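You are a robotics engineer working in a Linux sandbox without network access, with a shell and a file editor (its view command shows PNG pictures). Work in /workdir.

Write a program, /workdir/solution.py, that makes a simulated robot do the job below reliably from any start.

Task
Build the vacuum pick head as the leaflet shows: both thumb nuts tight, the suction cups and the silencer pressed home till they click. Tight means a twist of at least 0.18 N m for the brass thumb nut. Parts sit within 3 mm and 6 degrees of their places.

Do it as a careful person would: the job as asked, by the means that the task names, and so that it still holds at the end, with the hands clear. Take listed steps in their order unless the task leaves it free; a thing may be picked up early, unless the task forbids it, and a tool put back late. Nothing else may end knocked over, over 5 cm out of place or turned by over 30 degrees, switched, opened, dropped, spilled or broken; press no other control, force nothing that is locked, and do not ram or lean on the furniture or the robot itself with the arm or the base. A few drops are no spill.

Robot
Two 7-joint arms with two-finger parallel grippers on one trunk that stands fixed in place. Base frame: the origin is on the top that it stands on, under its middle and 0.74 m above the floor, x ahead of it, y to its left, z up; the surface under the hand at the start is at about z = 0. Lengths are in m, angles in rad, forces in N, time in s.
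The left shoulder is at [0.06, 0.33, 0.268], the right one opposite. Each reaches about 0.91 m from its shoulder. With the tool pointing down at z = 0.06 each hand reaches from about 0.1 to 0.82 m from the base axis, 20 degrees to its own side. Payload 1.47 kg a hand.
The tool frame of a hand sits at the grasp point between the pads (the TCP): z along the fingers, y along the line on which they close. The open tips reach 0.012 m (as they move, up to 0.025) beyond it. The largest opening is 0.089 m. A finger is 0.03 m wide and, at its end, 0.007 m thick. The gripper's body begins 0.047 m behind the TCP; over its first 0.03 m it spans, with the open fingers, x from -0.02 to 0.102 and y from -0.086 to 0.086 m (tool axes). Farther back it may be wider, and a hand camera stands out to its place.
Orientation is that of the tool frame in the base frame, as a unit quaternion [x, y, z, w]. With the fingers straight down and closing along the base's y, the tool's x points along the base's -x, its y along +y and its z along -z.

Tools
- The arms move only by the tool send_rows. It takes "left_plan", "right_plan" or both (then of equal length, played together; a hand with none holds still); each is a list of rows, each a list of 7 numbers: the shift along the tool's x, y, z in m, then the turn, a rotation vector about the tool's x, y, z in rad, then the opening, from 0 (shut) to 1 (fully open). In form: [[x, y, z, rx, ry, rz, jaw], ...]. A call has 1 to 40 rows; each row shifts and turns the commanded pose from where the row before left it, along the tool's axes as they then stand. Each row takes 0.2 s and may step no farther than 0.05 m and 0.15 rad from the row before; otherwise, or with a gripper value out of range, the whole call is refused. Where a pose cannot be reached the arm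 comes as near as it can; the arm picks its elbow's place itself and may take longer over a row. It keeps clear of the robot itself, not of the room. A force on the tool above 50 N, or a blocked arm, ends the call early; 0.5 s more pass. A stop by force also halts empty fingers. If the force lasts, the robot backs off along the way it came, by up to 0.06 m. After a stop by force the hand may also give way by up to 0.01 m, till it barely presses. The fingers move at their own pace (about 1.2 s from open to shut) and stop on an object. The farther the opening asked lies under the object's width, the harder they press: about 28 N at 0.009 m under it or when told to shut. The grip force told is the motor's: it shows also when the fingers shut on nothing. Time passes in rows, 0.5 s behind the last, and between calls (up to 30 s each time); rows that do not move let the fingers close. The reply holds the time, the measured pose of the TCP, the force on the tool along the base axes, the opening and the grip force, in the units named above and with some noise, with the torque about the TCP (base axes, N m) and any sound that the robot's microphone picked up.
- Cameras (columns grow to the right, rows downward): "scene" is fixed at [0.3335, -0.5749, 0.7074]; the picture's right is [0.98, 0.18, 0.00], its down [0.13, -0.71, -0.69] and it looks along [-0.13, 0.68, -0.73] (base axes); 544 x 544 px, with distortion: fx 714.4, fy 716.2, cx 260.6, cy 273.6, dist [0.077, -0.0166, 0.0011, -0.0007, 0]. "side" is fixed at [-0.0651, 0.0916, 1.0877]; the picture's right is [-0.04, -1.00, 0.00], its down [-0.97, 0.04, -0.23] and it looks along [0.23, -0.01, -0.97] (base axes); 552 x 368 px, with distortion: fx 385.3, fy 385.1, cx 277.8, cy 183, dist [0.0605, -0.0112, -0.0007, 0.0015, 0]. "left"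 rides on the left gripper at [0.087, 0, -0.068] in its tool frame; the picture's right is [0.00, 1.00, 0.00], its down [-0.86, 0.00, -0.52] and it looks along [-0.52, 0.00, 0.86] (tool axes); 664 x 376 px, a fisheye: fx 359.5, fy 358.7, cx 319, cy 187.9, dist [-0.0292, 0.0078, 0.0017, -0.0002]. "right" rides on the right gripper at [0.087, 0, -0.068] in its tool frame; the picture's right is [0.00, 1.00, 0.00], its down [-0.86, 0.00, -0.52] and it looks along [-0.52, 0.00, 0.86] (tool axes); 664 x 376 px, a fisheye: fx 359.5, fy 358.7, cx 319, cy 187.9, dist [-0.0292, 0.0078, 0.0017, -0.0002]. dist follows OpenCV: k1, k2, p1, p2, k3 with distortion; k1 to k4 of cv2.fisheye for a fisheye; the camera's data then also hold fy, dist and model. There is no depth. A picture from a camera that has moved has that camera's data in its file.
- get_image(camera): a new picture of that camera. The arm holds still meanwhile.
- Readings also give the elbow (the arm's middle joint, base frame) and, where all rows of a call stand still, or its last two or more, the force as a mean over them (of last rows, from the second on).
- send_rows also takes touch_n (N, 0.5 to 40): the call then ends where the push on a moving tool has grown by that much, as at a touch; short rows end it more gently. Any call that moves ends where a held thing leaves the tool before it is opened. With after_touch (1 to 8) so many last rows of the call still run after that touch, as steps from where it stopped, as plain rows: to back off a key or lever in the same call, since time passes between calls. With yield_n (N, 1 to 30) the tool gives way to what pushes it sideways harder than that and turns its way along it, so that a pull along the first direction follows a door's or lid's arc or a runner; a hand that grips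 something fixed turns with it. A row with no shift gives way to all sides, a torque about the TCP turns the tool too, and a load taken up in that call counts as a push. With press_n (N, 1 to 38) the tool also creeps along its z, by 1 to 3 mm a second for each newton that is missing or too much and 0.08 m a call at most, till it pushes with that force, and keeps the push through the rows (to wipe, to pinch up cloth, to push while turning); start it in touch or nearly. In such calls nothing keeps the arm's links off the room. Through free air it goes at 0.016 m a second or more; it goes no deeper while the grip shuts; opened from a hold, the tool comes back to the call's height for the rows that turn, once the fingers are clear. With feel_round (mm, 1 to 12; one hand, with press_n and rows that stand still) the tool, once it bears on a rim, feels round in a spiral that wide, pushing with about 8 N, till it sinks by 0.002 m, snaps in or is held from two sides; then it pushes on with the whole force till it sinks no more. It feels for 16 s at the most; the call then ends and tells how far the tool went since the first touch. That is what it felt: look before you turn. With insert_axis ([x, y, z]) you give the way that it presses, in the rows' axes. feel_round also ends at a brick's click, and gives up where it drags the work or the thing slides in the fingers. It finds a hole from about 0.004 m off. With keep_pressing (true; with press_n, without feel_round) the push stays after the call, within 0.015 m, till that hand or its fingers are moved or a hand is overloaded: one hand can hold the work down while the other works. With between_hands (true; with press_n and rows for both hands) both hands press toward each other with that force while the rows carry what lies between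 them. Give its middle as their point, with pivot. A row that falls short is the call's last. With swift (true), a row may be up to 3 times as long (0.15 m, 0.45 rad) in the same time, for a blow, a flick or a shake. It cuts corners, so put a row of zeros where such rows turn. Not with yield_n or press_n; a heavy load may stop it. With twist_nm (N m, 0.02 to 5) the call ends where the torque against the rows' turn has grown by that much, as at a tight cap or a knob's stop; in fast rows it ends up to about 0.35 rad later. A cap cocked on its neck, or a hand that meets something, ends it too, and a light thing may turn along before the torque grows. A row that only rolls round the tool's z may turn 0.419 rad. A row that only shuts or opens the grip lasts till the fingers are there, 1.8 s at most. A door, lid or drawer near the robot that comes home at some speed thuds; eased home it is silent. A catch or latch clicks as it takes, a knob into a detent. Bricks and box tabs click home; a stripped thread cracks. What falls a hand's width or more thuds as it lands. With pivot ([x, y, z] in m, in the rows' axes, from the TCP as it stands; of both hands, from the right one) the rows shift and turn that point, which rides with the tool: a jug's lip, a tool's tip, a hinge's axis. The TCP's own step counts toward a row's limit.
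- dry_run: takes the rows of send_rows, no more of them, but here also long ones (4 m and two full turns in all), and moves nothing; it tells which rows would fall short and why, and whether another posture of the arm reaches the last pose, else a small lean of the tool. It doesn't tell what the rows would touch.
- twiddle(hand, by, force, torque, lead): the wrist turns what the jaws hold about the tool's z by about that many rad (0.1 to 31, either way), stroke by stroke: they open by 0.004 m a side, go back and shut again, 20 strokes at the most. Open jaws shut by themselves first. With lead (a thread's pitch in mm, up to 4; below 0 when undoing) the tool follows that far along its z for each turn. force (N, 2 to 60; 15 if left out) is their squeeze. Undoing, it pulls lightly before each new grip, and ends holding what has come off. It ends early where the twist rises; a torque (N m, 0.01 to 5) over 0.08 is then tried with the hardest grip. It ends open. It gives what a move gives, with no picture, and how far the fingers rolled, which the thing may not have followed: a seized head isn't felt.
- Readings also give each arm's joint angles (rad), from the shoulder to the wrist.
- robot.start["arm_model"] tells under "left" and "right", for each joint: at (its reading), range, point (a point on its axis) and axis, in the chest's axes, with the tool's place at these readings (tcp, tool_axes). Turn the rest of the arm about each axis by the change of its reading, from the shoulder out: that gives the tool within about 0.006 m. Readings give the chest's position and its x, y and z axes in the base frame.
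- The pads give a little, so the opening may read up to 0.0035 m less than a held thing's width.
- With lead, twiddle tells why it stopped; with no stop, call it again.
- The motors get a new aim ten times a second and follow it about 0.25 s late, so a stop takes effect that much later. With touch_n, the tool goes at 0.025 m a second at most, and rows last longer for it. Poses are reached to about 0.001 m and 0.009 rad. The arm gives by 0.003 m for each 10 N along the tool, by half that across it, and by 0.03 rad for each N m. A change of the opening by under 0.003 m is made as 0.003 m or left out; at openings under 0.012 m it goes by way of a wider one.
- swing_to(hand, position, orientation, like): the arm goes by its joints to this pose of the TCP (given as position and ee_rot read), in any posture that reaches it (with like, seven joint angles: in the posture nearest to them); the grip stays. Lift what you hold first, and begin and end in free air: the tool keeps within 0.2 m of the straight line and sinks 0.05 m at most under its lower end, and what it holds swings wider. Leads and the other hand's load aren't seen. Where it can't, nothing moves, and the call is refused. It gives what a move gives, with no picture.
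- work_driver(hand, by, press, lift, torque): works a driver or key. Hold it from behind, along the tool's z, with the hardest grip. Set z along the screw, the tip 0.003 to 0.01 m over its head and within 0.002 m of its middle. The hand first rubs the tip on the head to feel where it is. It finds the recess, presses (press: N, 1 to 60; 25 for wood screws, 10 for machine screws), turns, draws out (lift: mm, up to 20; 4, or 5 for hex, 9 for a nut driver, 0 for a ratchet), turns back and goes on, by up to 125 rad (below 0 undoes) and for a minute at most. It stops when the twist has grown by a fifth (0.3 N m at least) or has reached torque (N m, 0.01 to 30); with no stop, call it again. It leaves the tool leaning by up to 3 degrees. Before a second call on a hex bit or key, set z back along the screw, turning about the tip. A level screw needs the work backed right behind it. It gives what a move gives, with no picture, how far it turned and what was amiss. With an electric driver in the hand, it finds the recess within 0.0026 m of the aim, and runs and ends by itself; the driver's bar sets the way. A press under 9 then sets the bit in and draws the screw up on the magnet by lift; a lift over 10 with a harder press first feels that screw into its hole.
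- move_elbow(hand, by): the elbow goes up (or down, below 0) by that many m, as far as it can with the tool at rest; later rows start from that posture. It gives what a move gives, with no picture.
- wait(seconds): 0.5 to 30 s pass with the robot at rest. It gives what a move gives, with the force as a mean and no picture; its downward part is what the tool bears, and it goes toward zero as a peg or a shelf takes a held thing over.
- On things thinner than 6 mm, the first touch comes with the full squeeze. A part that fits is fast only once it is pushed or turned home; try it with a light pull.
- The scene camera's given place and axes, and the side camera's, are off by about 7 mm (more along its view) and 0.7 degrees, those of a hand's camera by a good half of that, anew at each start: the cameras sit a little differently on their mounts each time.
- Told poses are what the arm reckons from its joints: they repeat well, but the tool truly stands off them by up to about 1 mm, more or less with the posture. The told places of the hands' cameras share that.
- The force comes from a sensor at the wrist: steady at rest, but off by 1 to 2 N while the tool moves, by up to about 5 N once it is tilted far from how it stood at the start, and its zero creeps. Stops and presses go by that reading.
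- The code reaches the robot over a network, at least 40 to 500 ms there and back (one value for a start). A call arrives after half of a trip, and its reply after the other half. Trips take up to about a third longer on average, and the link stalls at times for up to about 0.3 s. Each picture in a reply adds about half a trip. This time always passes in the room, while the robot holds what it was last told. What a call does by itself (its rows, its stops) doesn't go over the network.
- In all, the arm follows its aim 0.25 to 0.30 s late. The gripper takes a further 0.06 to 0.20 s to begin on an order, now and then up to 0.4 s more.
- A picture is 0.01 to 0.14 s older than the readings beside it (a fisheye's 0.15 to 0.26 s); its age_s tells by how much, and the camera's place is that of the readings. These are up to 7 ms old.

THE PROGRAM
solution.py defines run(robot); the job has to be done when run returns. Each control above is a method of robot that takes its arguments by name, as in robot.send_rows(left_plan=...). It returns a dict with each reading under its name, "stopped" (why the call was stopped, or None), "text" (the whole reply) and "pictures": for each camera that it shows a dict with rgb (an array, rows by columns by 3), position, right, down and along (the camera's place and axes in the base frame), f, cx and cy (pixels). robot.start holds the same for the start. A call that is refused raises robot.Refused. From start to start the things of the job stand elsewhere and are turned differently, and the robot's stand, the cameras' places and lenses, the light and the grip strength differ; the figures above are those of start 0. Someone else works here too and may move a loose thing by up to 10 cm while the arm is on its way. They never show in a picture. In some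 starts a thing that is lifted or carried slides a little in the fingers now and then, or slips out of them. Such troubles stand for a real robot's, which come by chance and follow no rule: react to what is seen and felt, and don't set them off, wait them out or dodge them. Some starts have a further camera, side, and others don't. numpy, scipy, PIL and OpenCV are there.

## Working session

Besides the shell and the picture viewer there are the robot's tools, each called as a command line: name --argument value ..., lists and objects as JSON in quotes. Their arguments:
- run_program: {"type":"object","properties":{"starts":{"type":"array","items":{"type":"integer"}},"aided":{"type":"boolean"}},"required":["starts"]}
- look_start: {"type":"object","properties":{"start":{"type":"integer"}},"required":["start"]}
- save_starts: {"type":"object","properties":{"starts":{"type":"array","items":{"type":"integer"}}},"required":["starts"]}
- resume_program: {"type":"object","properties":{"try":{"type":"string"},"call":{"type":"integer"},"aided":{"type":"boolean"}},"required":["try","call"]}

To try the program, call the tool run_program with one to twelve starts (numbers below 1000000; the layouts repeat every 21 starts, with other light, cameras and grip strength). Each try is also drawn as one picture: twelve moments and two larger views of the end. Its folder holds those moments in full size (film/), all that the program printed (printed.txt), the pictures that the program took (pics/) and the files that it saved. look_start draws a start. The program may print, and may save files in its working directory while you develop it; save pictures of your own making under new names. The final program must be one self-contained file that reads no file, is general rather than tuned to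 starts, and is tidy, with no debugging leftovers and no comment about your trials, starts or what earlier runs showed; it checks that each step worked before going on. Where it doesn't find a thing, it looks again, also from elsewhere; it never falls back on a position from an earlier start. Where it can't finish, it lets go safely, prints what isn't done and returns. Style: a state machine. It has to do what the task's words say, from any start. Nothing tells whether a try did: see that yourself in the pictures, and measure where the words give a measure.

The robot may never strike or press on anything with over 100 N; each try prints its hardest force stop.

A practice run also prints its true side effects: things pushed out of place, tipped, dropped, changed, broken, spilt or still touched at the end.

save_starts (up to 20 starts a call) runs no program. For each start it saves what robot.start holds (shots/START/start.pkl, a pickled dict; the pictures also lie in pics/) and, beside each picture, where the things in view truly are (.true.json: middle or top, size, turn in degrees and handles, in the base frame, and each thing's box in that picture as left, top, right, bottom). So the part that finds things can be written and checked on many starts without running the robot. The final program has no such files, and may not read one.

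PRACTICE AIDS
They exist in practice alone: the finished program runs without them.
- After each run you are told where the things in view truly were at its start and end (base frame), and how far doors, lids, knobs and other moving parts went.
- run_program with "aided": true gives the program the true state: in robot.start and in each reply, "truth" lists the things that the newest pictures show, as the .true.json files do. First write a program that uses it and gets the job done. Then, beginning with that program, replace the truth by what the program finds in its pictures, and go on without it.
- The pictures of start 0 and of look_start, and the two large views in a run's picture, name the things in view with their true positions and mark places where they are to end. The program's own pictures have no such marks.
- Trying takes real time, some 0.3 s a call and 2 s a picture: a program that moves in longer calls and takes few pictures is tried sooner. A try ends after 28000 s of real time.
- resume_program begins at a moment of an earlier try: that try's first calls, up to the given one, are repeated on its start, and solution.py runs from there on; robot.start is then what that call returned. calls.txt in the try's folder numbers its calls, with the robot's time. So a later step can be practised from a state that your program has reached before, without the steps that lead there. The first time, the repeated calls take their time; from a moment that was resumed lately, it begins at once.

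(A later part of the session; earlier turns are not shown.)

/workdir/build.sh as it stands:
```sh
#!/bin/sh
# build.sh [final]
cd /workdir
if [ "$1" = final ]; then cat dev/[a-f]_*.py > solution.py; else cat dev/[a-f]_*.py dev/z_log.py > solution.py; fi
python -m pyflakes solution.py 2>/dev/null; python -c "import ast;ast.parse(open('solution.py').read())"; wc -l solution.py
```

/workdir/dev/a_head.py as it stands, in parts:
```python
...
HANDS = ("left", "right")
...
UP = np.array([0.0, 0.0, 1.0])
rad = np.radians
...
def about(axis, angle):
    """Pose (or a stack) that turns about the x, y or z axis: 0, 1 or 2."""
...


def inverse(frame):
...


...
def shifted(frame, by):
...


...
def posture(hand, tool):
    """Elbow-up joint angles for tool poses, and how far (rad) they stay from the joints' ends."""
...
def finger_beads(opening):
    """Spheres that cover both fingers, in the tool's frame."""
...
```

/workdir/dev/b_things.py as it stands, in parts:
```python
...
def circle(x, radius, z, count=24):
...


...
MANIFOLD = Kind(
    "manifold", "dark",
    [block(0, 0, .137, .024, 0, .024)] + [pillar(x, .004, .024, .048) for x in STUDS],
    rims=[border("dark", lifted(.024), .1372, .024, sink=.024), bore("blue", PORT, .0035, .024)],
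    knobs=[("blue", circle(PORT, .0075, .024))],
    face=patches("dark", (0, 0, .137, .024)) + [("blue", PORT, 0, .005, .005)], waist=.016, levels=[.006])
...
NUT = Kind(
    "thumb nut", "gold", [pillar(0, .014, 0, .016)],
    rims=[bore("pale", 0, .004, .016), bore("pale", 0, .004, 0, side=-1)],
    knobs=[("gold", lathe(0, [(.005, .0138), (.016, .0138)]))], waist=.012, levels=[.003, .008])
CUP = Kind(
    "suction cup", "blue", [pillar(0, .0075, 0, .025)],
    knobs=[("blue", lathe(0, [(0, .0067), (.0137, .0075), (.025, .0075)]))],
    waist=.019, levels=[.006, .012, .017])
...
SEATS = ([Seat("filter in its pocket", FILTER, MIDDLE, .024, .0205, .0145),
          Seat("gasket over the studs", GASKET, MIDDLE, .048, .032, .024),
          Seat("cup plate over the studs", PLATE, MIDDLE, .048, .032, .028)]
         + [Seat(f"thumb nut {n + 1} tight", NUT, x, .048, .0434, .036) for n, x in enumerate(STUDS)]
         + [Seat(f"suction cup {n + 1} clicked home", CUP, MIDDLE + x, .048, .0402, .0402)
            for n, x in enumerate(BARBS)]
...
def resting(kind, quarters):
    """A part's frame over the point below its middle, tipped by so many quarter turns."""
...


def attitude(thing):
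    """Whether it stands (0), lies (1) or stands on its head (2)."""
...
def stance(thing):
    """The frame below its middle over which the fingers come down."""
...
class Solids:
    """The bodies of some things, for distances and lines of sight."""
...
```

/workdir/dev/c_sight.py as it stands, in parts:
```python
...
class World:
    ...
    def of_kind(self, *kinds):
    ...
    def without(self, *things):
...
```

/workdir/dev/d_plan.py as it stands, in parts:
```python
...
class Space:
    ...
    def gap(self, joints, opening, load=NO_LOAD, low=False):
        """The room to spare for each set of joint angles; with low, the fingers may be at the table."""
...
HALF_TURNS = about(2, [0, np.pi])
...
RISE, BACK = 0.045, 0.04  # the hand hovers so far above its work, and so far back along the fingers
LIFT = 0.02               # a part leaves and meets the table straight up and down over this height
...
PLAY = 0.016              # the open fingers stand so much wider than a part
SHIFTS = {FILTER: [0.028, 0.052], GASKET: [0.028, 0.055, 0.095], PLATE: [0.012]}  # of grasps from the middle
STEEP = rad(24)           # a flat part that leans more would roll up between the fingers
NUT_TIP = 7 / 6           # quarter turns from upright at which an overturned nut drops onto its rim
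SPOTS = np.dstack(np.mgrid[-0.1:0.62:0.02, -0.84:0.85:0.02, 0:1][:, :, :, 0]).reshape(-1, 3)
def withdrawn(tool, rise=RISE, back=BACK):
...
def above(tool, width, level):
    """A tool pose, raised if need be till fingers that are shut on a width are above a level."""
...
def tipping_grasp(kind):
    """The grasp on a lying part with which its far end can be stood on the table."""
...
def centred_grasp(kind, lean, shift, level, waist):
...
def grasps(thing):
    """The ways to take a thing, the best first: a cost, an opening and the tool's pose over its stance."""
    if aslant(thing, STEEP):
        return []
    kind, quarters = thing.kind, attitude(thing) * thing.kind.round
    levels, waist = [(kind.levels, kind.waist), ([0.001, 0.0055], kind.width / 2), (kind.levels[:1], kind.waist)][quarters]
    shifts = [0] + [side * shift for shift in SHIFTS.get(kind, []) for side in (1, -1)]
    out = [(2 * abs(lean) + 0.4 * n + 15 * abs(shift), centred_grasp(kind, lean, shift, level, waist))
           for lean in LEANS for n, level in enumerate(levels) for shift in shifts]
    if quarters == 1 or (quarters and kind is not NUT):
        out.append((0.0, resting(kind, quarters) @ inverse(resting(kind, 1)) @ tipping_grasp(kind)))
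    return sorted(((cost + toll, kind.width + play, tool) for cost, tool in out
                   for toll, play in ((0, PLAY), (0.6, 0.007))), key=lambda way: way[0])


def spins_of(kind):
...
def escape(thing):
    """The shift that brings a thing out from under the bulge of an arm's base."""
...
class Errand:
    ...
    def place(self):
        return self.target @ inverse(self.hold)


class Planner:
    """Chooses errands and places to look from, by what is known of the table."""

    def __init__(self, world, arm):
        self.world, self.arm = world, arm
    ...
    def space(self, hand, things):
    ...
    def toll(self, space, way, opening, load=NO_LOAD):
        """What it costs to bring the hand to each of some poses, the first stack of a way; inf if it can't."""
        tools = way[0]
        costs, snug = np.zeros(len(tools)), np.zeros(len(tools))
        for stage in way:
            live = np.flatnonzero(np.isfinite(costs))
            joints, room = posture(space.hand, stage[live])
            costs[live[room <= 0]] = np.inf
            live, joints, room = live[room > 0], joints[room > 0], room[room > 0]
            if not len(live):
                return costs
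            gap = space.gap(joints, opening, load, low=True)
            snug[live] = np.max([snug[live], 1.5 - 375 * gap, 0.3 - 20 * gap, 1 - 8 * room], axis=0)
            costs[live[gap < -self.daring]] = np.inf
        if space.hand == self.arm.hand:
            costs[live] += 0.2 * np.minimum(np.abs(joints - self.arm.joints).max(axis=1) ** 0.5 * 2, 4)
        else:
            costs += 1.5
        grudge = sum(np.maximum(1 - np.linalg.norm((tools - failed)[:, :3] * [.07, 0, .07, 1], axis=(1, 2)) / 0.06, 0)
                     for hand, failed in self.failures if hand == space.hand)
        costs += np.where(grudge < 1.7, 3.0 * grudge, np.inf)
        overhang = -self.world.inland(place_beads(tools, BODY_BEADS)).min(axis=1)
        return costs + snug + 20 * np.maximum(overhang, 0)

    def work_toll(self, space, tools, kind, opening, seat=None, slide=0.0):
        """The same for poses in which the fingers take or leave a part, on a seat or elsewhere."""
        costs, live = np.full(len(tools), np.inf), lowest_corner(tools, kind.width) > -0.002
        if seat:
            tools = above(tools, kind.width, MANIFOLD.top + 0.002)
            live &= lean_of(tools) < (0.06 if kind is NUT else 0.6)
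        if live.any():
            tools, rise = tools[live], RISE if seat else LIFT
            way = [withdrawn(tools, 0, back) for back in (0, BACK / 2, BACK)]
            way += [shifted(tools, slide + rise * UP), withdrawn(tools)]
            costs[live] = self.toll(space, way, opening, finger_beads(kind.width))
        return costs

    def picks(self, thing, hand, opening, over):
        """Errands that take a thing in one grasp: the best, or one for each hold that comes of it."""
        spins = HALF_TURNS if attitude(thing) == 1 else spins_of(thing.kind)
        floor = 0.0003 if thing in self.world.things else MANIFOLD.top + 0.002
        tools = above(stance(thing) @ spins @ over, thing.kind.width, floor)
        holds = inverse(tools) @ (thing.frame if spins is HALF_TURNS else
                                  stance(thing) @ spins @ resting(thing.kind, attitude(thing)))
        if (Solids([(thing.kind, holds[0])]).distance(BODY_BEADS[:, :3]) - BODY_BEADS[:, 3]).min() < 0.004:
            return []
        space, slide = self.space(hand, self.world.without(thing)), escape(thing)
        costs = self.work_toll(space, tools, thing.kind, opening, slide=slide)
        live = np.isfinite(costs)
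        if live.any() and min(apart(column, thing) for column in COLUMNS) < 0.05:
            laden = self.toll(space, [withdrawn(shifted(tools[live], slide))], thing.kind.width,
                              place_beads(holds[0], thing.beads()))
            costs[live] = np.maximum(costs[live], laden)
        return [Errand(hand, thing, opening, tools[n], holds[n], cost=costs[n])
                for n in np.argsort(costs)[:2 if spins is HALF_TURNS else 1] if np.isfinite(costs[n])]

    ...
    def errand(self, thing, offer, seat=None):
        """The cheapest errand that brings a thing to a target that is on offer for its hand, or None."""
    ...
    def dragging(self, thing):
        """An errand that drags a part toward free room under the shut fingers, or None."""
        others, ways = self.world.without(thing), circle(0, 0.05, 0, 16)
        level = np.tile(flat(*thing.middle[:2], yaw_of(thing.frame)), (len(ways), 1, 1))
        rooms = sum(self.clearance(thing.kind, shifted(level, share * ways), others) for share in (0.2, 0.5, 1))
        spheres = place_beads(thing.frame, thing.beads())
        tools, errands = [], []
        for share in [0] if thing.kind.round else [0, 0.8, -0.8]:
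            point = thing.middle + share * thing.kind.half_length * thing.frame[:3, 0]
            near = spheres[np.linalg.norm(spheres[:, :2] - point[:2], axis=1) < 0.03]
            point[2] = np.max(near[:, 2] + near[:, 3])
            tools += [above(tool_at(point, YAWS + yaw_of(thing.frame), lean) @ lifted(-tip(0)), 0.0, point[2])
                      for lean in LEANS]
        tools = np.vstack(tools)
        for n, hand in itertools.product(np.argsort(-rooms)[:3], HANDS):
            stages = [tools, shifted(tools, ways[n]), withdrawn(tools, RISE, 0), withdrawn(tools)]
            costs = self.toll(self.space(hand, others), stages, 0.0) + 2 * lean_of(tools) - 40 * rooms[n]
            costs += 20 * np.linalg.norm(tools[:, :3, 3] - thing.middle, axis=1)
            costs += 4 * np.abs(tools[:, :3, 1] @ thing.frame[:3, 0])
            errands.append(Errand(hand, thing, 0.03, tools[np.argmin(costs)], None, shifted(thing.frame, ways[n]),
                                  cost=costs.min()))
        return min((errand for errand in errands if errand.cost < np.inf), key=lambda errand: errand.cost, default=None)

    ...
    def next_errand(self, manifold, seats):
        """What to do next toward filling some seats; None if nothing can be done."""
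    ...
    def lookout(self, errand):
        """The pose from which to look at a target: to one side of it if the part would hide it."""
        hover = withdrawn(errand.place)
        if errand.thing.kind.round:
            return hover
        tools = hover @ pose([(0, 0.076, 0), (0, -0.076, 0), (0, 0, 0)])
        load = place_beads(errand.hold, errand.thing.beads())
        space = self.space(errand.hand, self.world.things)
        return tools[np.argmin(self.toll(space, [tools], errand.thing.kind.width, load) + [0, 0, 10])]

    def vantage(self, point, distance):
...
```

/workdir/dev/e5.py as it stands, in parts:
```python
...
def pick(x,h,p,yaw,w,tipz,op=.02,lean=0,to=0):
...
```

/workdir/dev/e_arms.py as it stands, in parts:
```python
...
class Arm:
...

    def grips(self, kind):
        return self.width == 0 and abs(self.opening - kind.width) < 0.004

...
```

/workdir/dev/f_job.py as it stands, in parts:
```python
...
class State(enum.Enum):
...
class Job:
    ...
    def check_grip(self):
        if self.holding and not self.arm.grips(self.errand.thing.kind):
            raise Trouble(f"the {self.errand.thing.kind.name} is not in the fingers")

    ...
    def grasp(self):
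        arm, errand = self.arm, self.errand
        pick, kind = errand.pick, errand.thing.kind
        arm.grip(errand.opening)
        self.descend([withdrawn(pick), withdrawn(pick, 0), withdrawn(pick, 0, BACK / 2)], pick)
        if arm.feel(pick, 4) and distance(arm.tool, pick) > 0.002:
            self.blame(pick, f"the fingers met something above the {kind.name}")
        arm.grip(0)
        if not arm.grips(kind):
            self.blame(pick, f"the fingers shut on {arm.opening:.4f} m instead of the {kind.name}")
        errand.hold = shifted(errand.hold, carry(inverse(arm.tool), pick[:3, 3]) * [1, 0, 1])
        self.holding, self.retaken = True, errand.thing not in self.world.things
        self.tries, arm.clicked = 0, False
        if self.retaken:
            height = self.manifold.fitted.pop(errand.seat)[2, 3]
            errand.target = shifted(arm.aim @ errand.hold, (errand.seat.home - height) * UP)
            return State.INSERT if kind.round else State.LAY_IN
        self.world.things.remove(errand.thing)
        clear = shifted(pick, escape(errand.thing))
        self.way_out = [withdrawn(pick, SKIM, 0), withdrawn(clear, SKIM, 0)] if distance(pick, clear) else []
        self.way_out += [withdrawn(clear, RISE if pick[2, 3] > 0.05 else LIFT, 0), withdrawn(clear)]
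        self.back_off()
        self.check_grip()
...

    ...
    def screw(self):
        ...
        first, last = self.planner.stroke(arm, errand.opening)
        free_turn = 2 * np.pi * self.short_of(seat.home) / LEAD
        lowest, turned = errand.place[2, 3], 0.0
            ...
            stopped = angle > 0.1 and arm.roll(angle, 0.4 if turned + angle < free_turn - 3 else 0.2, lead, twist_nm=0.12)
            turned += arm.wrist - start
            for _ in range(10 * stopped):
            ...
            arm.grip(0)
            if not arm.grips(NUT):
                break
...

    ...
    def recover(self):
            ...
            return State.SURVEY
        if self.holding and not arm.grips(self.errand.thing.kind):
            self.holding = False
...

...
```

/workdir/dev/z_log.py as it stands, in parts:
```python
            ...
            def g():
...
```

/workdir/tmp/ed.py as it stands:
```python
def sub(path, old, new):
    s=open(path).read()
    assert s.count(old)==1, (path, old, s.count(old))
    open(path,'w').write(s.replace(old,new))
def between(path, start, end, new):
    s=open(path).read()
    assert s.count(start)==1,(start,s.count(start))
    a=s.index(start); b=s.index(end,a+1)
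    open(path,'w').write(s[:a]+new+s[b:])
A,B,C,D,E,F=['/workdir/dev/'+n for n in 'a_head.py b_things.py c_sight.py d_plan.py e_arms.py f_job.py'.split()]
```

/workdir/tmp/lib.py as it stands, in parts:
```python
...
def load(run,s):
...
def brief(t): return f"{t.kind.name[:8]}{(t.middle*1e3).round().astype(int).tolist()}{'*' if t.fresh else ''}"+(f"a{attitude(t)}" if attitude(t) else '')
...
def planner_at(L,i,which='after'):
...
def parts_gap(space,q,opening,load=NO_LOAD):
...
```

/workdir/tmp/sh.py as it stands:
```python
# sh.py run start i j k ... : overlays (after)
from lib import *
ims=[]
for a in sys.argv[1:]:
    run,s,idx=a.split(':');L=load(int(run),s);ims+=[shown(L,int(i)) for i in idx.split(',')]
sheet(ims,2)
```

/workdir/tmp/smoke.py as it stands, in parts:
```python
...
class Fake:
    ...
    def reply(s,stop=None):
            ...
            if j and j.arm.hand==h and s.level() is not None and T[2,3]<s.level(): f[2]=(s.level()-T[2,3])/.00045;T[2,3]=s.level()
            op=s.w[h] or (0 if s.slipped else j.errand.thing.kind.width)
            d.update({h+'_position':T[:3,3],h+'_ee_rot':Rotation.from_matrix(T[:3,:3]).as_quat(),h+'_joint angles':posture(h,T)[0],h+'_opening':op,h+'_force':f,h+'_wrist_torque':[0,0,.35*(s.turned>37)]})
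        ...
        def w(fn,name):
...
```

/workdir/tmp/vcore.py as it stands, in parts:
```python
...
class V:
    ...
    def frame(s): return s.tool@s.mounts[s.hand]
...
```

```bash
cd /workdir/tmp && export OMP_NUM_THREADS=1 && cat > p.py <<'EOF'
from ed import *
# end grasps
sub(D,"""    return sorted(((cost + toll, kind.width + play, tool) for cost, tool in out
                   for toll, play in ((0, PLAY), (0.6, 0.007))), key=lambda way: way[0])
""","""    out = [(cost, kind.width, tool) for cost, tool in out]
    if quarters == 1:  # by its ends, if it has rolled against something
        out += [(6 + 2 * abs(lean) + 60 * abs(shift), kind.top,
                 about(2, np.pi / 2) @ centred_grasp(kind, lean, shift, level, waist))
                for lean in LEANS for shift in (0, 0.011, -0.011) for level in levels]
    return sorted(((cost + toll, width + play, tool) for cost, width, tool in out
                   for toll, play in ((0, PLAY), (0.6, 0.007))), key=lambda way: way[0])
""")
sub(D,"""        return self.target @ inverse(self.hold)
""","""        return self.target @ inverse(self.hold)

    @property
    def width(self):
        \"\"\"The part's size between the pads.\"\"\"
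        return self.thing.kind.top if abs(self.hold[1, 2]) > 0.9 else self.thing.kind.width
""")
sub(E,"""    def grips(self, kind):
        return self.width == 0 and abs(self.opening - kind.width) < 0.004""","""    def grips(self, width):
        return self.width == 0 and abs(self.opening - width) < 0.004""")
sub(F,"not self.arm.grips(self.errand.thing.kind):","not self.arm.grips(self.errand.width):")
sub(F,"if not arm.grips(kind):","if not arm.grips(errand.width):")
sub(F,"if not arm.grips(NUT):","if not arm.grips(NUT.width):")
sub(F,"not arm.grips(self.errand.thing.kind):","not arm.grips(self.errand.width):")
# nut strokes
sub(D,"""            way += [shifted(tools, slide + rise * UP), withdrawn(tools)]
""","""            way += [tools @ about(2, turn) for turn in (0.7, -0.7) if seat and kind is NUT]
            way += [shifted(tools, slide + rise * UP), withdrawn(tools)]
""")
sub(F,"""        free_turn = 2 * np.pi""","""        if last - first < 0.4:
            self.planner.failures.append((arm.hand, errand.place))
            return State.RELEASE
        free_turn = 2 * np.pi""")
sub(F,"turned += arm.wrist - start","turned += max(arm.wrist - start, 0.3)")
# lookout
sub(D,"""        return tools[np.argmin(self.toll(space, [tools], errand.thing.kind.width, load) + [0, 0, 10])]
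""","""        bare, padded = (self.toll(space, [tools], errand.width, load + [0, 0, 0, pad]) for pad in (0, 0.012))
        return tools[np.argmin(np.minimum(bare + 6, padded) + [0, 0, 5 + 5 * bool(errand.seat)])]
""")
# grudge
between(D,"        grudge = sum(","        overhang =","""        unlike = np.array([(tools - failed)[:, :3] for hand, failed in self.failures if hand == space.hand])
        if len(unlike):
            grudge = np.maximum(1 - np.linalg.norm(unlike * [.07, 0, .07, 1], axis=(2, 3)) / 0.06, 0).sum(axis=0)
            nearby = np.sum(np.linalg.norm(unlike[..., 3], axis=2) < 0.04, axis=0)
            costs += np.where(grudge < 1.7, 3.0 * grudge + 0.5 * nearby, np.inf)
""")
# drag
sub(D,"""        others, ways = self.world.without(thing), circle(0, 0.05, 0, 16)
""","""        others, ways = self.world.without(thing), circle(0, 0.05, 0, 16)
        if attitude(thing) == 1:  # it would roll out from under them
            ways = np.outer([0.05, -0.05], thing.frame[:3, 2])
""")
sub(D,"costs += 4 * np.abs(tools[:, :3, 1] @ thing.frame[:3, 0])","costs += 4 * np.abs(tools[:, :3, 1] @ stance(thing)[:3, 0])")
EOF
python p.py; sed -i 's/op=s.w\[h\] or (0 if s.slipped else j.errand.thing.kind.width)/op=s.w[h] or (0 if s.slipped or j.errand.hold is None else j.errand.width)/' smoke.py; cat > t60.py <<'EOF'
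from lib import *
for a in sys.argv[1:]:
    run,s,i=a.split(':');L=load(int(run),s);i=int(i);p,w,arm=planner_at(L,i);sn=L[i]['after']
    m=w.of_kind(MANIFOLD)[0];todo=SEATS[len(SEATS)-sn['todo']:];t0=time.time();e=p.next_errand(m,todo)
    print(a,L[i]['read']['clock'],sn['held'] and 'HELD',e and (e.hand,brief(e.thing),e.seat and e.seat.name,'DRAG' if e.hold is None else e.width,round(e.opening,3),f'lean {np.degrees(np.arcsin(e.pick[2,0])):.0f}',round(e.cost,1),e.pick[:3,3].round(3),e.target[:3,3].round(3)),round(time.time()-t0,1))
EOF
python t60.py 30:170:39 30:170:41 30:170:46 30:170:49 30:170:62 30:170:73 30:170:20 30:170:8
```

```text
30:170:39 1158.9 None ('left', 'suction [29, 238, 8]*a1', None, 'DRAG', 0.03, 'lean -30', np.float64(-1.0), array([0.031, 0.226, 0.043]), array([0.038, 0.176, 0.008])) 1.9
30:170:41 1191.1 None ('left', 'suction [19, 239, 8]*a1', None, 'DRAG', 0.03, 'lean -30', np.float64(-0.8), array([0.021, 0.228, 0.043]), array([0.03 , 0.178, 0.007])) 1.7
30:170:46 1274.6 None ('left', 'suction [8, 244, 8]*a1', None, 'DRAG', 0.03, 'lean -30', np.float64(1.4), array([0.013, 0.234, 0.043]), array([0.004, 0.182, 0.007])) 1.8
30:170:49 1308.4 None ('left', 'suction [15, 251, 8]*a1', None, 'DRAG', 0.03, 'lean -30', np.float64(1.2), array([0.009, 0.241, 0.043]), array([-0.002,  0.191,  0.007])) 1.7
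30:170:62 1427.4 None ('left', 'suction [8, 252, 8]*a1', None, 'DRAG', 0.03, 'lean -30', np.float64(0.7), array([0.01 , 0.24 , 0.043]), array([0.002, 0.19 , 0.007])) 1.8
30:170:73 1604.9 None ('right', 'suction [14, 253, 8]*a1', None, 'DRAG', 0.03, 'lean 60', np.float64(5.3), array([0.028, 0.239, 0.04 ]), array([-0.003,  0.193,  0.007])) 1.9
30:170:20 227.7 None ('left', 'thumb nu[377, -106, 8]*', 'thumb nut 1 tight', 0.028, 0.044, 'lean 0', np.float64(1.2), array([ 0.377, -0.106,  0.032]), array([ 0.47 , -0.039,  0.035])) 1.2
30:170:8 77.3 None ('right', 'manifold[160, 235, 12]*', None, 0.048, 0.064, 'lean 15', np.float64(1.2), array([0.16 , 0.231, 0.031]), array([ 0.44, -0.16,  0.  ])) 1.0
```

```bash
cd /workdir/tmp && export OMP_NUM_THREADS=1 && cat > t83.py <<'EOF'
from lib import *
run,s,i=sys.argv[1].split(':');L=load(int(run),s);i=int(i);p,w,arm=planner_at(L,i)
t=next(t for t in w.of_kind(CUP) if t.fresh);print(t.frame[:3,2].round(2),escape(t))
for cost,op,over in grasps(t):
    if op not in(t.kind.width+.007,t.kind.top+.007): continue
    for hand in HANDS:
        sp=p.space(hand,w.without(t))
        for T in above(stance(t)@HALF_TURNS@over,t.kind.width,.0003):
            way=[withdrawn(T,0,b) for b in(0,BACK/2,BACK)]+[shifted(T,escape(t)+LIFT*UP),withdrawn(T)]
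            q,room=posture(hand,np.array(way));g=sp.gap(q,op,finger_beads(t.kind.width),low=True)
            if room.min()>0 and g.min()>-.012: print(hand,round(cost,1),round(op,3),T[:3,2].round(2),T[:3,0].round(2),round(room.min(),2),(g*1e3).round(),parts_gap(sp,q,op) if g.min()<0 else len(p.picks(t,hand,op,over)))
EOF
python t83.py 30:170:39 | cut -c1-230 | head -40;  python sh.py 30:170:39,40,44,59
```

```text
[-0.14  0.99  0.  ] [-0.00134918 -0.00374023  0.        ]
left 1.6 0.022 [-0.07  0.49 -0.87] [ 0.12 -0.86 -0.5 ] 0.04 [ 2.  3. 12. -2. 12.] {'fing/own0': (24, 0), 'body/own0': (44, 0), 'body/own1': (46, 0), 'L5/own2': (51, 0)}
left 2.0 0.022 [-0.07  0.49 -0.87] [ 0.12 -0.86 -0.5 ] 0.04 [-1.  0. 10. -5. 11.] {'fing/own0': (21, 0), 'body/own0': (42, 0), 'body/own1': (43, 0), 'L5/own2': (49, 0)}
```

View /workdir/tmp/m.png

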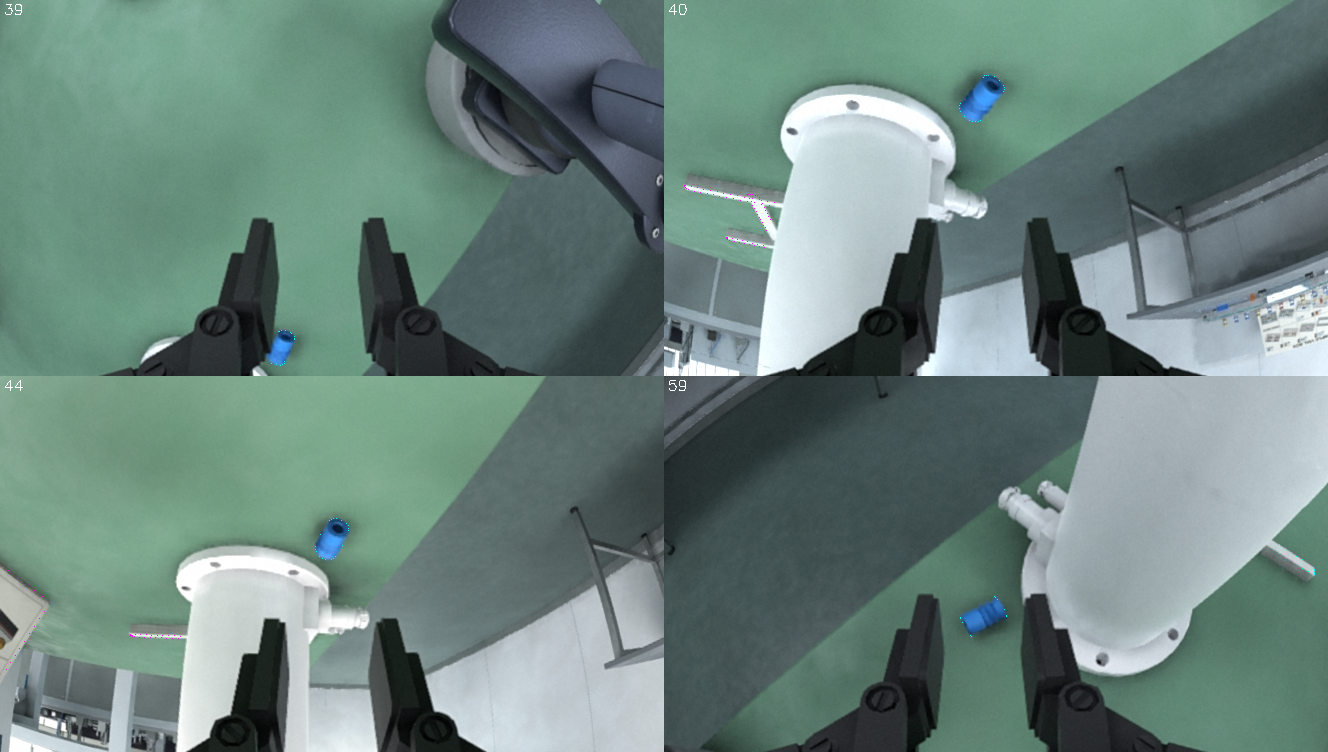

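```bash
cd /workdir/tmp && export OMP_NUM_THREADS=1 && cat > p.py <<'EOF'
from ed import *
sub(D,"""        if attitude(thing) == 1:  # it would roll out from under them
            ways = np.outer([0.05, -0.05], thing.frame[:3, 2])
""","")
between(D,"    if quarters == 1:  # by its ends","    return sorted(","""    if quarters == 1:  # askew or by its ends, if it has rolled to an awkward place
        turns = [(0, 0, kind.width), (SKEW, 2, kind.width + 0.005), (-SKEW, 2, kind.width + 0.005), (np.pi / 2, 4, kind.top)]
        out += [(2 + toll + 2 * abs(lean) + 60 * abs(shift), width,
                 about(2, turn) @ centred_grasp(kind, lean, shift, level, waist))
                for turn, toll, width in turns for lean in LEANS for shift in (0, 0.009, -0.009) for level in levels]
""")
sub(D,"NUT_TIP =","SKEW = rad(20)            # by so much the pads can square up a lying part as they shut\nNUT_TIP =")
between(D,"        spins = HALF_TURNS if attitude(thing) == 1","        if (Solids([(thing.kind","""        lying, spins = attitude(thing) == 1, spins_of(thing.kind)
        turns, skew = spins if thing.kind.round else np.eye(4), np.arctan2(-over[0, 1], over[1, 1])
        if lying:
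            spins, turns = HALF_TURNS, about(2, skew * (abs(skew) < 2 * SKEW))
        floor = 0.0003 if thing in self.world.things else MANIFOLD.top + 0.002
        tools = above(stance(thing) @ spins @ over, thing.kind.width, floor)
        holds = inverse(tools) @ stance(thing) @ turns @ inverse(stance(thing)) @ thing.frame
""")
EOF
python p.py; python t60.py 30:170:39 30:170:41 30:170:46 30:170:49 30:170:62 30:170:73 30:170:20 30:170:8
```

```text
30:170:39 1158.9 None ('left', 'suction [29, 238, 8]*a1', None, 0.015, 0.031, 'lean -30', np.float64(12.8), array([0.031, 0.226, 0.029]), array([0.32 , 0.008, 0.008])) 7.1
30:170:41 1191.1 None ('left', 'suction [19, 239, 8]*a1', None, 0.015, 0.031, 'lean -30', np.float64(13.2), array([0.021, 0.228, 0.029]), array([0.32 , 0.008, 0.008])) 6.7
30:170:46 1274.6 None ('left', 'suction [8, 244, 8]*a1', None, 0.015, 0.031, 'lean -30', np.float64(10.7), array([0.007, 0.232, 0.029]), array([0.32 , 0.033, 0.008])) 6.2
30:170:49 1308.4 None ('left', 'suction [15, 251, 8]*a1', None, 0.015, 0.031, 'lean -30', np.float64(11.0), array([0.012, 0.24 , 0.029]), array([0.32 , 0.033, 0.008])) 6.1
30:170:62 1427.4 None ('left', 'suction [8, 252, 8]*a1', None, 0.015, 0.031, 'lean -30', np.float64(10.7), array([0.007, 0.24 , 0.029]), array([0.32 , 0.093, 0.008])) 5.8
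30:170:73 1604.9 None ('left', 'suction [14, 253, 8]*a1', None, 0.015, 0.031, 'lean -30', np.float64(10.8), array([0.011, 0.242, 0.029]), array([0.32 , 0.093, 0.008])) 5.9
30:170:20 227.7 None ('left', 'thumb nu[377, -106, 8]*', 'thumb nut 1 tight', 0.028, 0.044, 'lean 0', np.float64(1.2), array([ 0.377, -0.106,  0.032]), array([ 0.47 , -0.039,  0.035])) 1.5
30:170:8 77.3 None ('right', 'manifold[160, 235, 12]*', None, 0.048, 0.064, 'lean 15', np.float64(1.2), array([0.16 , 0.231, 0.031]), array([ 0.44, -0.16,  0.  ])) 1.1
```

```bash
cd /workdir/tmp && export OMP_NUM_THREADS=1 && grep -h -B3 "dry_run" ../runs/030_start170/trace.txt | grep -v "picture\|CHOOSE\|^--" | cut -c1-330 | head -12; grep -h "dry_run" ../runs/0[23]*/trace.txt | cut -c1-300 | sed 's/^ *[0-9.]* *//' | sed 's/[0-9.]\+/N/g' | sort | uniq -c | sort -rn | head; sed -i 's/if op not in(t.kind.width+.007,t.kind.top+.007): continue/if op>.035: continue/; s/g.min()>-.012/g.min()>-.004/' t83.py; python t83.py 30:170:49 | cut -c1-200 | head -30
```

```text
 1303.5   errand left suction cup att 1 -> aside cost 11.8 open 0.031 lean -30 [0.0143 0.2486 0.0294] [0.3200 0.0325 0.0075] cpu 0.8
 1303.5 GRASP
 1305.8    send_rows l 1  [-0.0098 0.2183 0.1221] [0.3, -0.3, 0.3] [0.01, 0.05, 0.05] 0.03 [2.0, -0.6, 0.1, 2.9, 0.0, 1.4, -0.1]  
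 1305.8   dry_run left hand would fall short: row 7 (row 7: the arm would meet the robot's body; short by 0.02 m and 0.0 rad; another posture of the arm reaches the last pose)
 1347.2   errand left suction cup att 1 -> DRAG cost 1.1 open 0.030 lean -30 [0.0045 0.2475 0.0427] [0.0227 0.1897 0.0075] cpu 0.5
 1347.2 DRAG
 1349.7    send_rows l 1  [-0.0151 0.2436 0.1225] [0.6, -0.4, 0.2] [0.03, 0.1, 0.06] 0.0 [2.5, -0.7, 0.1, 3.0, -0.1, 1.4, -0.3]  
 1349.7   dry_run left hand would fall short: row 5 (row 5: the arm would meet the robot's body; short by 0.014 m and 0.0 rad; no clear posture reaches the last pose from here; it does with the tool turned by [0.105, 0.227, 0.087] rad about the base axes)
 1501.6   errand left suction cup att 1 -> DRAG cost 3.3 open 0.030 lean -30 [0.0202 0.2411 0.0427] [0.0238 0.1906 0.0075] cpu 0.4
 1501.6 DRAG
 1503.9    send_rows l 1  [0.0270 0.2218 0.1223] [0.5, -0.1, 0.7] [-0.04, 0.05, 0.07] 0.0 [1.5, -0.8, 0.0, 3.0, 0.2, 1.4, 0.2]  
 1503.9   dry_run left hand would fall short: row 4 (row 4: the arm would meet the robot's body; short by 0.016 m and 0.0 rad; no clear posture reaches the last pose from here; it does with the tool turned by [-0.105, -0.209, -0.087] rad about the base axes)
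      7 dry_run right hand would fall short: row N (row N: the arm would meet the robot's body; short by N m and N rad; no clear posture reaches the last pose from here)
      7 dry_run left hand would fall short: row N (row N: the arm would meet the robot's body; short by N m and N rad; no clear posture reaches the last pose from here)
      5 dry_run left hand would fall short: row N, N (row N: the arm would meet the robot's body; short by N m and N rad; no clear posture reaches the last pose from here)
      4 dry_run left hand would fall short: row N, N, N (row N: the arm is stretched; short by N m and N rad; no clear posture reaches the last pose from here; it does with the tool turned by [-N, -N, -N] rad about the base axes)
      3 dry_run left hand would fall short: row N (row N: the arm would meet the robot's body; short by N m and N rad; no clear posture reaches the last pose from here; it does with the tool turned by [-N, -N, -N] rad about the base axes)
      3 dry_run left hand would fall short: row N (row N: the arm would meet the other arm; short by N m and N rad; no clear posture reaches the last pose from here)
      2 dry_run right hand would fall short: row N (row N: the arm would meet the robot's body; short by N m and N rad; another posture of the arm reaches the last pose)
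      1 dry_run right hand would fall short: row N (row N: the arm would meet the other arm; short by N m and N rad; no clear posture reaches the last pose from here)
      1 dry_run left hand would fall short: row N (row N: the arm would meet the robot's body; short by N m and N rad; no clear posture reaches the last pose from here; it does with the tool turned by [N, N, N] rad about the base axes)
      1 dry_run left hand would fall short: row N (row N: the arm would meet the robot's body; short by N m and N rad; another posture of the arm reaches the last pose)
[0.28 0.96 0.  ] [-0.00544396 -0.00925792  0.        ]
left 1.0 0.031 [ 0.14  0.48 -0.87] [-0.24 -0.83 -0.5 ] 0.04 [-0. -0.  9. -0. 10.] {'fing/own0': (19, 0), 'body/own0': (39, 0), 'body/own1': (41, 0), 'L5/own2': (49, 0)}
left 1.4 0.031 [ 0.14  0.48 -0.87] [-0.24 -0.83 -0.5 ] 0.03 [-3. -3.  7. -3.  9.] {'fing/own0': (17, 0), 'body/own0': (37, 0), 'body/own1': (38, 0), 'L5/own2': (48, 0)}
left 1.6 0.022 [ 0.14  0.48 -0.87] [-0.24 -0.83 -0.5 ] 0.04 [-0.  0.  9.  0. 10.] {'fing/own0': (19, 0), 'body/own0': (39, 0), 'body/own1': (41, 0), 'L5/own2': (49, 0)}
left 2.0 0.022 [ 0.14  0.48 -0.87] [-0.24 -0.83 -0.5 ] 0.03 [-3. -3.  7. -2.  8.] {'fing/own0': (17, 0), 'body/own0': (37, 0), 'body/own1': (38, 0), 'L5/own2': (48, 0)}
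left 3.0 0.031 [ 0.14  0.48 -0.87] [-0.24 -0.83 -0.5 ] 0.04 [-0. -0.  9. -0. 10.] {'fing/own0': (19, 0), 'body/own0': (39, 0), 'body/own1': (41, 0), 'L5/own2': (49, 0)}
left 3.0 0.031 [ 0.14  0.48 -0.87] [-0.24 -0.83 -0.5 ] 0.03 [-3. -3.  7. -3.  9.] {'fing/own0': (17, 0), 'body/own0': (37, 0), 'body/own1': (38, 0), 'L5/own2': (48, 0)}
left 3.6 0.031 [ 0.14  0.48 -0.87] [-0.24 -0.83 -0.5 ] 0.07 [ 8.  8. 18.  9. 18.] 1
left 3.6 0.031 [ 0.14  0.48 -0.87] [-0.24 -0.83 -0.5 ] 0.06 [ 3.  6. 16.  6. 17.] 1
left 3.6 0.022 [ 0.14  0.48 -0.87] [-0.24 -0.83 -0.5 ] 0.04 [-0.  0.  9.  0. 10.] {'fing/own0': (19, 0), 'body/own0': (39, 0), 'body/own1': (41, 0), 'L5/own2': (49, 0)}
left 3.6 0.022 [ 0.14  0.48 -0.87] [-0.24 -0.83 -0.5 ] 0.03 [-3. -3.  7. -2.  8.] {'fing/own0': (17, 0), 'body/own0': (37, 0), 'body/own1': (38, 0), 'L5/own2': (48, 0)}
left 4.2 0.022 [ 0.14  0.48 -0.87] [-0.24 -0.83 -0.5 ] 0.07 [ 8.  9. 18.  9. 18.] 1
left 4.2 0.022 [ 0.14  0.48 -0.87] [-0.24 -0.83 -0.5 ] 0.06 [ 4.  6. 16.  6. 17.] 1
left 5.6 0.027 [-0.03  0.5  -0.87] [ 0.06 -0.86 -0.5 ] 0.01 [-4. -3.  3. -4.  4.] {'fing/own0': (15, 0), 'body/own0': (37, 0), 'body/own1': (39, 0), 'L5/own2': (46, 0)}
left 5.6 0.027 [ 0.29  0.4  -0.87] [-0.51 -0.7  -0.5 ] 0.04 [ 2.  2. 11.  2. 11.] 1
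left 5.6 0.027 [ 0.29  0.4  -0.87] [-0.51 -0.7  -0.5 ] 0.03 [-2. -1.  9. -1. 10.] {'fing/own0': (19, 0), 'body/own0': (37, 0), 'body/own1': (38, 0), 'L5/own2': (48, 0)}
left 6.2 0.027 [-0.03  0.5  -0.87] [ 0.06 -0.86 -0.5 ] 0.04 [ 2.  3. 12.  4. 12.] 1
left 6.2 0.027 [-0.03  0.5  -0.87] [ 0.06 -0.86 -0.5 ] 0.03 [-1.  0.  9.  2. 11.] {'fing/own0': (21, 0), 'body/own0': (43, 0), 'body/own1': (44, 0), 'L5/own2': (49, 0)}
left 6.2 0.027 [ 0.29  0.4  -0.87] [-0.51 -0.7  -0.5 ] 0.07 [10. 10. 20. 11. 20.] 1
left 6.2 0.027 [ 0.29  0.4  -0.87] [-0.51 -0.7  -0.5 ] 0.06 [ 5.  8. 18.  8. 18.] 1
```

```bash
cd /workdir/tmp && export OMP_NUM_THREADS=1 && cat > p.py <<'EOF'
from ed import *
between(D,"    shifts = [0] + [side * shift","    return sorted(","""    shifts = [0] + [side * shift for shift in SHIFTS.get(kind, []) for side in (1, -1)]
    ways = [(15 * abs(shift), 0.0, shift, kind.width) for shift in shifts]
    if quarters == 1:  # a part that has rolled to an awkward place is taken off centre, askew or by its ends
        turns = {0.0: kind.width, SKEW: kind.width + 0.005, -SKEW: kind.width + 0.005, np.pi / 2: kind.top}
        ways += [(1 + 3 * abs(turn) + 100 * abs(shift), turn, shift, width)
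                 for turn, width in turns.items() for shift in (0, 0.009, -0.009) if turn or shift]
    out = [(cost + 2 * abs(lean) + 0.4 * n, width, about(2, turn) @ centred_grasp(kind, lean, shift, level, waist))
           for cost, turn, shift, width in ways for lean in LEANS for n, level in enumerate(levels)]
    if quarters == 1 or (quarters and kind is not NUT):
        out.append((0.0, kind.width, resting(kind, quarters) @ inverse(resting(kind, 1)) @ tipping_grasp(kind)))
""")
EOF
python p.py; python t60.py 30:170:39 30:170:49; cd ..; cat tmp/res.py; python tmp/res.py 30 170 39
```

```text
30:170:39 1158.9 None ('left', 'suction [29, 238, 8]*a1', None, 0.015, 0.031, 'lean -30', np.float64(12.2), array([0.031, 0.226, 0.029]), array([0.32 , 0.008, 0.008])) 6.5
30:170:49 1308.4 None ('left', 'suction [15, 251, 8]*a1', None, 0.015, 0.031, 'lean -30', np.float64(10.3), array([0.012, 0.24 , 0.029]), array([0.32 , 0.033, 0.008])) 5.2
# res.py run start picture [n seats] [code file]: build solution.py that resumes after this picture; prints the call number
import pickle,sys,base64,subprocess,re
run,s,i=int(sys.argv[1]),sys.argv[2],int(sys.argv[3]);d=f'/workdir/runs/{run:03d}_start{s}'
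l=pickle.load(open(d+'/log.pkl','rb'))[i];sn=dict(l['after'],hand=l['cam'],n=int(sys.argv[4]) if len(sys.argv)>4 else 99,code=open(sys.argv[5]).read() if len(sys.argv)>5 else '')
subprocess.run('/workdir/build.sh',shell=True,cwd='/workdir')
t=open('/workdir/solution.py').read().replace("RESUME=''","RESUME='"+base64.b64encode(pickle.dumps(sn)).decode()+"'");open('/workdir/solution.py','w').write(t)
c=[x for x in open(d+'/calls.txt') if 'get_image' in x];print(c[i].strip()[:100],l['read']['clock'])
2365 solution.py
875 1159.1 s get_image 1158.9
```

resume_program --try "030_start170" --call 875 --aided true

```text
start 170: the program ran to its end; ended at 1351 s after 130 calls; force stops 0; side effects: none; picture: runs/031_start170/film.png
truly, at the start (base frame, m): sintered filter middle [0.128, -0.215, 0.007], turned -144.0 degrees; hard gasket middle [0.068, 0.528, 0.016], turned -72.0 degrees; cup plate middle [0.13, 0.606, 0.023], turned -85.0 degrees; brass thumb nut middle [0.377, -0.107, 0.008], turned 59.0 degrees; brass thumb nut middle [0.036, 0.186, 0.008], turned 118.0 degrees; suction cup middle [0.241, -0.233, 0.012], turned 48.0 degrees; suction cup middle [0.228, 0.153, 0.012], turned -111.0 degrees; suction cup middle [0.338, -0.191, 0.012], turned -91.0 degrees; suction cup middle [0.071, 0.107, 0.012], turned 89.0 degrees; suction cup middle [0.224, 0.204, 0.012], turned 138.0 degrees; plug-in silencer middle [0.197, 0.023, 0.02], turned 168.0 degrees; pick head leaflet middle [0.453, 0.262, 0.133], turned -78.0 degrees; peg board middle [0.25, -0.075, 0.011], turned -90.0 degrees; vacuum manifold middle [0.16, 0.234, 0.024], turned -90.0 degrees; plate rest middle [0.111, 0.543, 0.007], turned -72.0 degrees
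truly, at the end (base frame, m): sintered filter middle [0.445, -0.132, 0.021], turned -105.0 degrees; hard gasket middle [0.444, -0.131, 0.026], turned -105.0 degrees; cup plate middle [0.444, -0.133, 0.038], turned -105.0 degrees; brass thumb nut middle [0.47, -0.038, 0.044], turned 54.0 degrees; brass thumb nut middle [0.419, -0.226, 0.044], turned -38.0 degrees; suction cup middle [0.45, -0.108, 0.052], turned 32.0 degrees; suction cup middle [0.444, -0.133, 0.052], turned -171.0 degrees; suction cup middle [0.457, -0.084, 0.052], turned -62.0 degrees; suction cup middle [0.431, -0.181, 0.052], turned -30.0 degrees; suction cup middle [0.437, -0.157, 0.052], turned 63.0 degrees; plug-in silencer middle [0.406, -0.273, 0.035], turned -101.0 degrees
The pick head is built.
clock 1351.0 pictures 13 cpu 22
```

```bash
cd /workdir && python tmp/tr.py 031 170 0 2000 e 2>/dev/null | cut -c1-160 | head -20; cat > tmp/code.py <<'EOF'
global grasps
def patch(job,say,g0=grasps):
    st={'n':0}
    def g(thing):
        w=g0(thing)
        if attitude(thing)==1 and st['n']==1: return [x for x in w if abs(x[2][1,1])<.1]
        if attitude(thing)==1 and st['n']==2: return [x for x in w if .1<abs(x[2][1,1])<.99]
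        return w
    rel=job.release
    def r():
        st['n']+=1;return rel()
    job.release=r
    return g
grasps=patch(job,say)
EOF
python tmp/res.py 30 170 39 1 tmp/code.py
```

```text
1162.3 errand left suction cup att 1 -> aside cost 12.2 open .031 lean -30 [.0309 0.2262 .0294] [0.3200 .0075 .0075] cpu 6.2
1189.1 errand left suction cup att 1 -> aside cost 1.0 open .031 lean -30 [.0304 0.2268 .0294] [0.3200 .0325 .0075] cpu 5.4
1217.1 errand left suction cup att 1 -> aside cost 1.3 open .031 lean 60 [0.3192 .0025 .0260] [0.3400 -.0200 .0000] cpu 1.7
1223.7 errand left suction cup att 1 -> aside cost 1.4 open .031 lean 60 [0.3174 .0025 .0260] [0.3400 -.0200 .0000] cpu 1.7
1247.9 errand left suction cup att 0 -> suction cup 5 clicked home cost 1.4 open .031 lean 0 [0.3404 -.0199 .0361] [0.4280 -0.1790 .0403] cpu 0.6
1252.9 errand left suction cup att 0 -> suction cup 5 clicked home cost 1.2 open .031 lean 0 [0.3412 -.0204 .0361] [0.4314 -0.1805 .0400] cpu 0.4
1284.2 errand left silencer att 0 -> silencer clicked home cost 1.0 open .031 lean 0 [0.1981 .0242 .0411] [0.4067 -0.2737 .0150] cpu 0.2
1288.2 errand left silencer att 0 -> silencer clicked home cost 0.9 open .031 lean 0 [0.1976 .0237 .0411] [0.4067 -0.2737 .0150] cpu 0.1
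2365 solution.py
875 1159.1 s get_image 1158.9
```

resume_program --try "030_start170" --call 875 --aided true

```text
start 170: the program ran to its end; ended at 1510 s after 139 calls; force stops 0; side effects: none; picture: runs/032_start170/film.png
truly, at the start (base frame, m): sintered filter middle [0.128, -0.215, 0.007], turned -144.0 degrees; hard gasket middle [0.068, 0.528, 0.016], turned -72.0 degrees; cup plate middle [0.13, 0.606, 0.023], turned -85.0 degrees; brass thumb nut middle [0.377, -0.107, 0.008], turned 59.0 degrees; brass thumb nut middle [0.036, 0.186, 0.008], turned 118.0 degrees; suction cup middle [0.241, -0.233, 0.012], turned 48.0 degrees; suction cup middle [0.228, 0.153, 0.012], turned -111.0 degrees; suction cup middle [0.338, -0.191, 0.012], turned -91.0 degrees; suction cup middle [0.071, 0.107, 0.012], turned 89.0 degrees; suction cup middle [0.224, 0.204, 0.012], turned 138.0 degrees; plug-in silencer middle [0.197, 0.023, 0.02], turned 168.0 degrees; pick head leaflet middle [0.453, 0.262, 0.133], turned -78.0 degrees; peg board middle [0.25, -0.075, 0.011], turned -90.0 degrees; vacuum manifold middle [0.16, 0.234, 0.024], turned -90.0 degrees; plate rest middle [0.111, 0.543, 0.007], turned -72.0 degrees
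truly, at the end (base frame, m): hard gasket middle [0.445, -0.132, 0.026], turned -105.0 degrees; cup plate middle [0.444, -0.133, 0.038], turned -105.0 degrees; brass thumb nut middle [0.47, -0.039, 0.044], turned 55.0 degrees; brass thumb nut middle [0.42, -0.226, 0.044], turned -38.0 degrees; suction cup middle [0.45, -0.109, 0.052], turned 32.0 degrees; suction cup middle [0.444, -0.133, 0.052], turned -171.0 degrees; suction cup middle [0.457, -0.085, 0.052], turned -61.0 degrees; suction cup middle [0.431, -0.182, 0.052], turned -133.0 degrees; suction cup middle [0.438, -0.157, 0.052], turned 63.0 degrees; plug-in silencer middle [0.197, 0.023, 0.02], turned 168.0 degrees
[1367 p7] CARRY: the suction cup is not in the fingers
The pick head is built.
clock 1509.9 pictures 17 cpu 213
```

```bash
cd /workdir/tmp && python tr.py 032 170 0 2000 e | cut -c1-160 | head -20; python tr.py 032 170 1300 1372 s | cut -c1-160 | tail -32
```

```text
1162.3 errand left suction cup att 1 -> aside cost 12.2 open .031 lean -30 [.0309 0.2263 .0294] [0.3200 .0075 .0075] cpu 6.5
1189.0 errand left suction cup att 1 -> aside cost 1.0 open .031 lean -30 [.0303 0.2269 .0294] [0.3200 .0325 .0075] cpu 4.9
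1216.4 errand left suction cup att 1 -> aside cost 11.7 open .041 lean -0 [0.3196 .0200 .0251] [0.3432 -.0079 .0075] cpu 27.1
1249.1 errand left suction cup att 1 -> aside cost 11.1 open .041 lean -0 [0.3188 .0194 .0251] [0.3432 -.0079 .0075] cpu 23.7
1292.2 errand left suction cup att 1 -> aside cost 7.7 open .036 lean 60 [0.3303 -.0386 .0305] [0.3400 -.0600 .0000] cpu 54.7
1327.9 errand left suction cup att 1 -> aside cost 7.8 open .036 lean 60 [0.3295 -.0383 .0305] [0.3400 -.0600 .0000] cpu 56.6
1367.3 TROUBLE CARRY the suction cup is not in the fingers
1371.2 errand left suction cup att 1 -> DRAG cost -1.6 open .030 lean -15 [0.2858 -.0036 .0414] [0.3358 -.0070 .0075] cpu 2.4
1378.7 errand left suction cup att 1 -> DRAG cost -1.3 open .030 lean -15 [0.2854 -.0033 .0414] [0.3360 -.0067 .0075] cpu 2.6
1406.4 errand right suction cup att 1 -> aside cost 10.6 open .027 lean 60 [0.3009 -.0344 .0305] [0.3400 -.0600 .0000] cpu 10.7
1434.9 errand right suction cup att 1 -> aside cost 8.7 open .027 lean 60 [0.2994 -.0357 .0305] [0.3400 -.0600 .0000] cpu 14.1
147.0 errand right suction cup att 0 -> suction cup 5 clicked home cost 1.3 open .031 lean 0 [0.3403 -.0598 .0361] [0.4290 -0.1804 .0403] cpu 0.4
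1475.3 errand right suction cup att 0 -> suction cup 5 clicked home cost 1.0 open .031 lean 0 [0.3405 -.0600 .0361] [0.4315 -0.1818 .0395] cpu 0.2
1326.7 rows l 1 [0.3136 -.0694 .0951] [0.2,0.1,0.4] .03 .0359 
1327.9 picture 7
1327.9 errand left suction cup att 1 -> aside cost 7.8 open .036 lean 60 [0.3295 -.0383 .0305] [0.3400 -.0600 .0000] cpu 56.6
1359.9 rows l 4 [0.3202 -.0544 .0403] [.0,-0.2,0.4] .03 .0363 
1361.8 rows l 6 {touch_n: 4} [0.3292 -.0387 .0303] [0.1,-0.2,0.6] .04 .0359 
1363.4 rows l 1 [0.3290 -.0388 .0302] [.0,-0.2,0.6] .04 .0155 
1364.7 rows l 3 [0.3114 -.0675 .0953] [-0.2,0.1,0.2] -.02 .0155 
1367.3 POSTURE OFF [ 1.2 0.8 0. 1.3 -0.4 1.7 0.9]
1367.3 TROUBLE CARRY the suction cup is not in the fingers
137.0 rows l 1 [0.3213 -.0755 .0949] [0.2,-0.1,0.5] .04 .0359 
1371.2 picture 8
1371.2 errand left suction cup att 1 -> DRAG cost -1.6 open .030 lean -15 [0.2858 -.0036 .0414] [0.3358 -.0070 .0075] cpu 2.4
```

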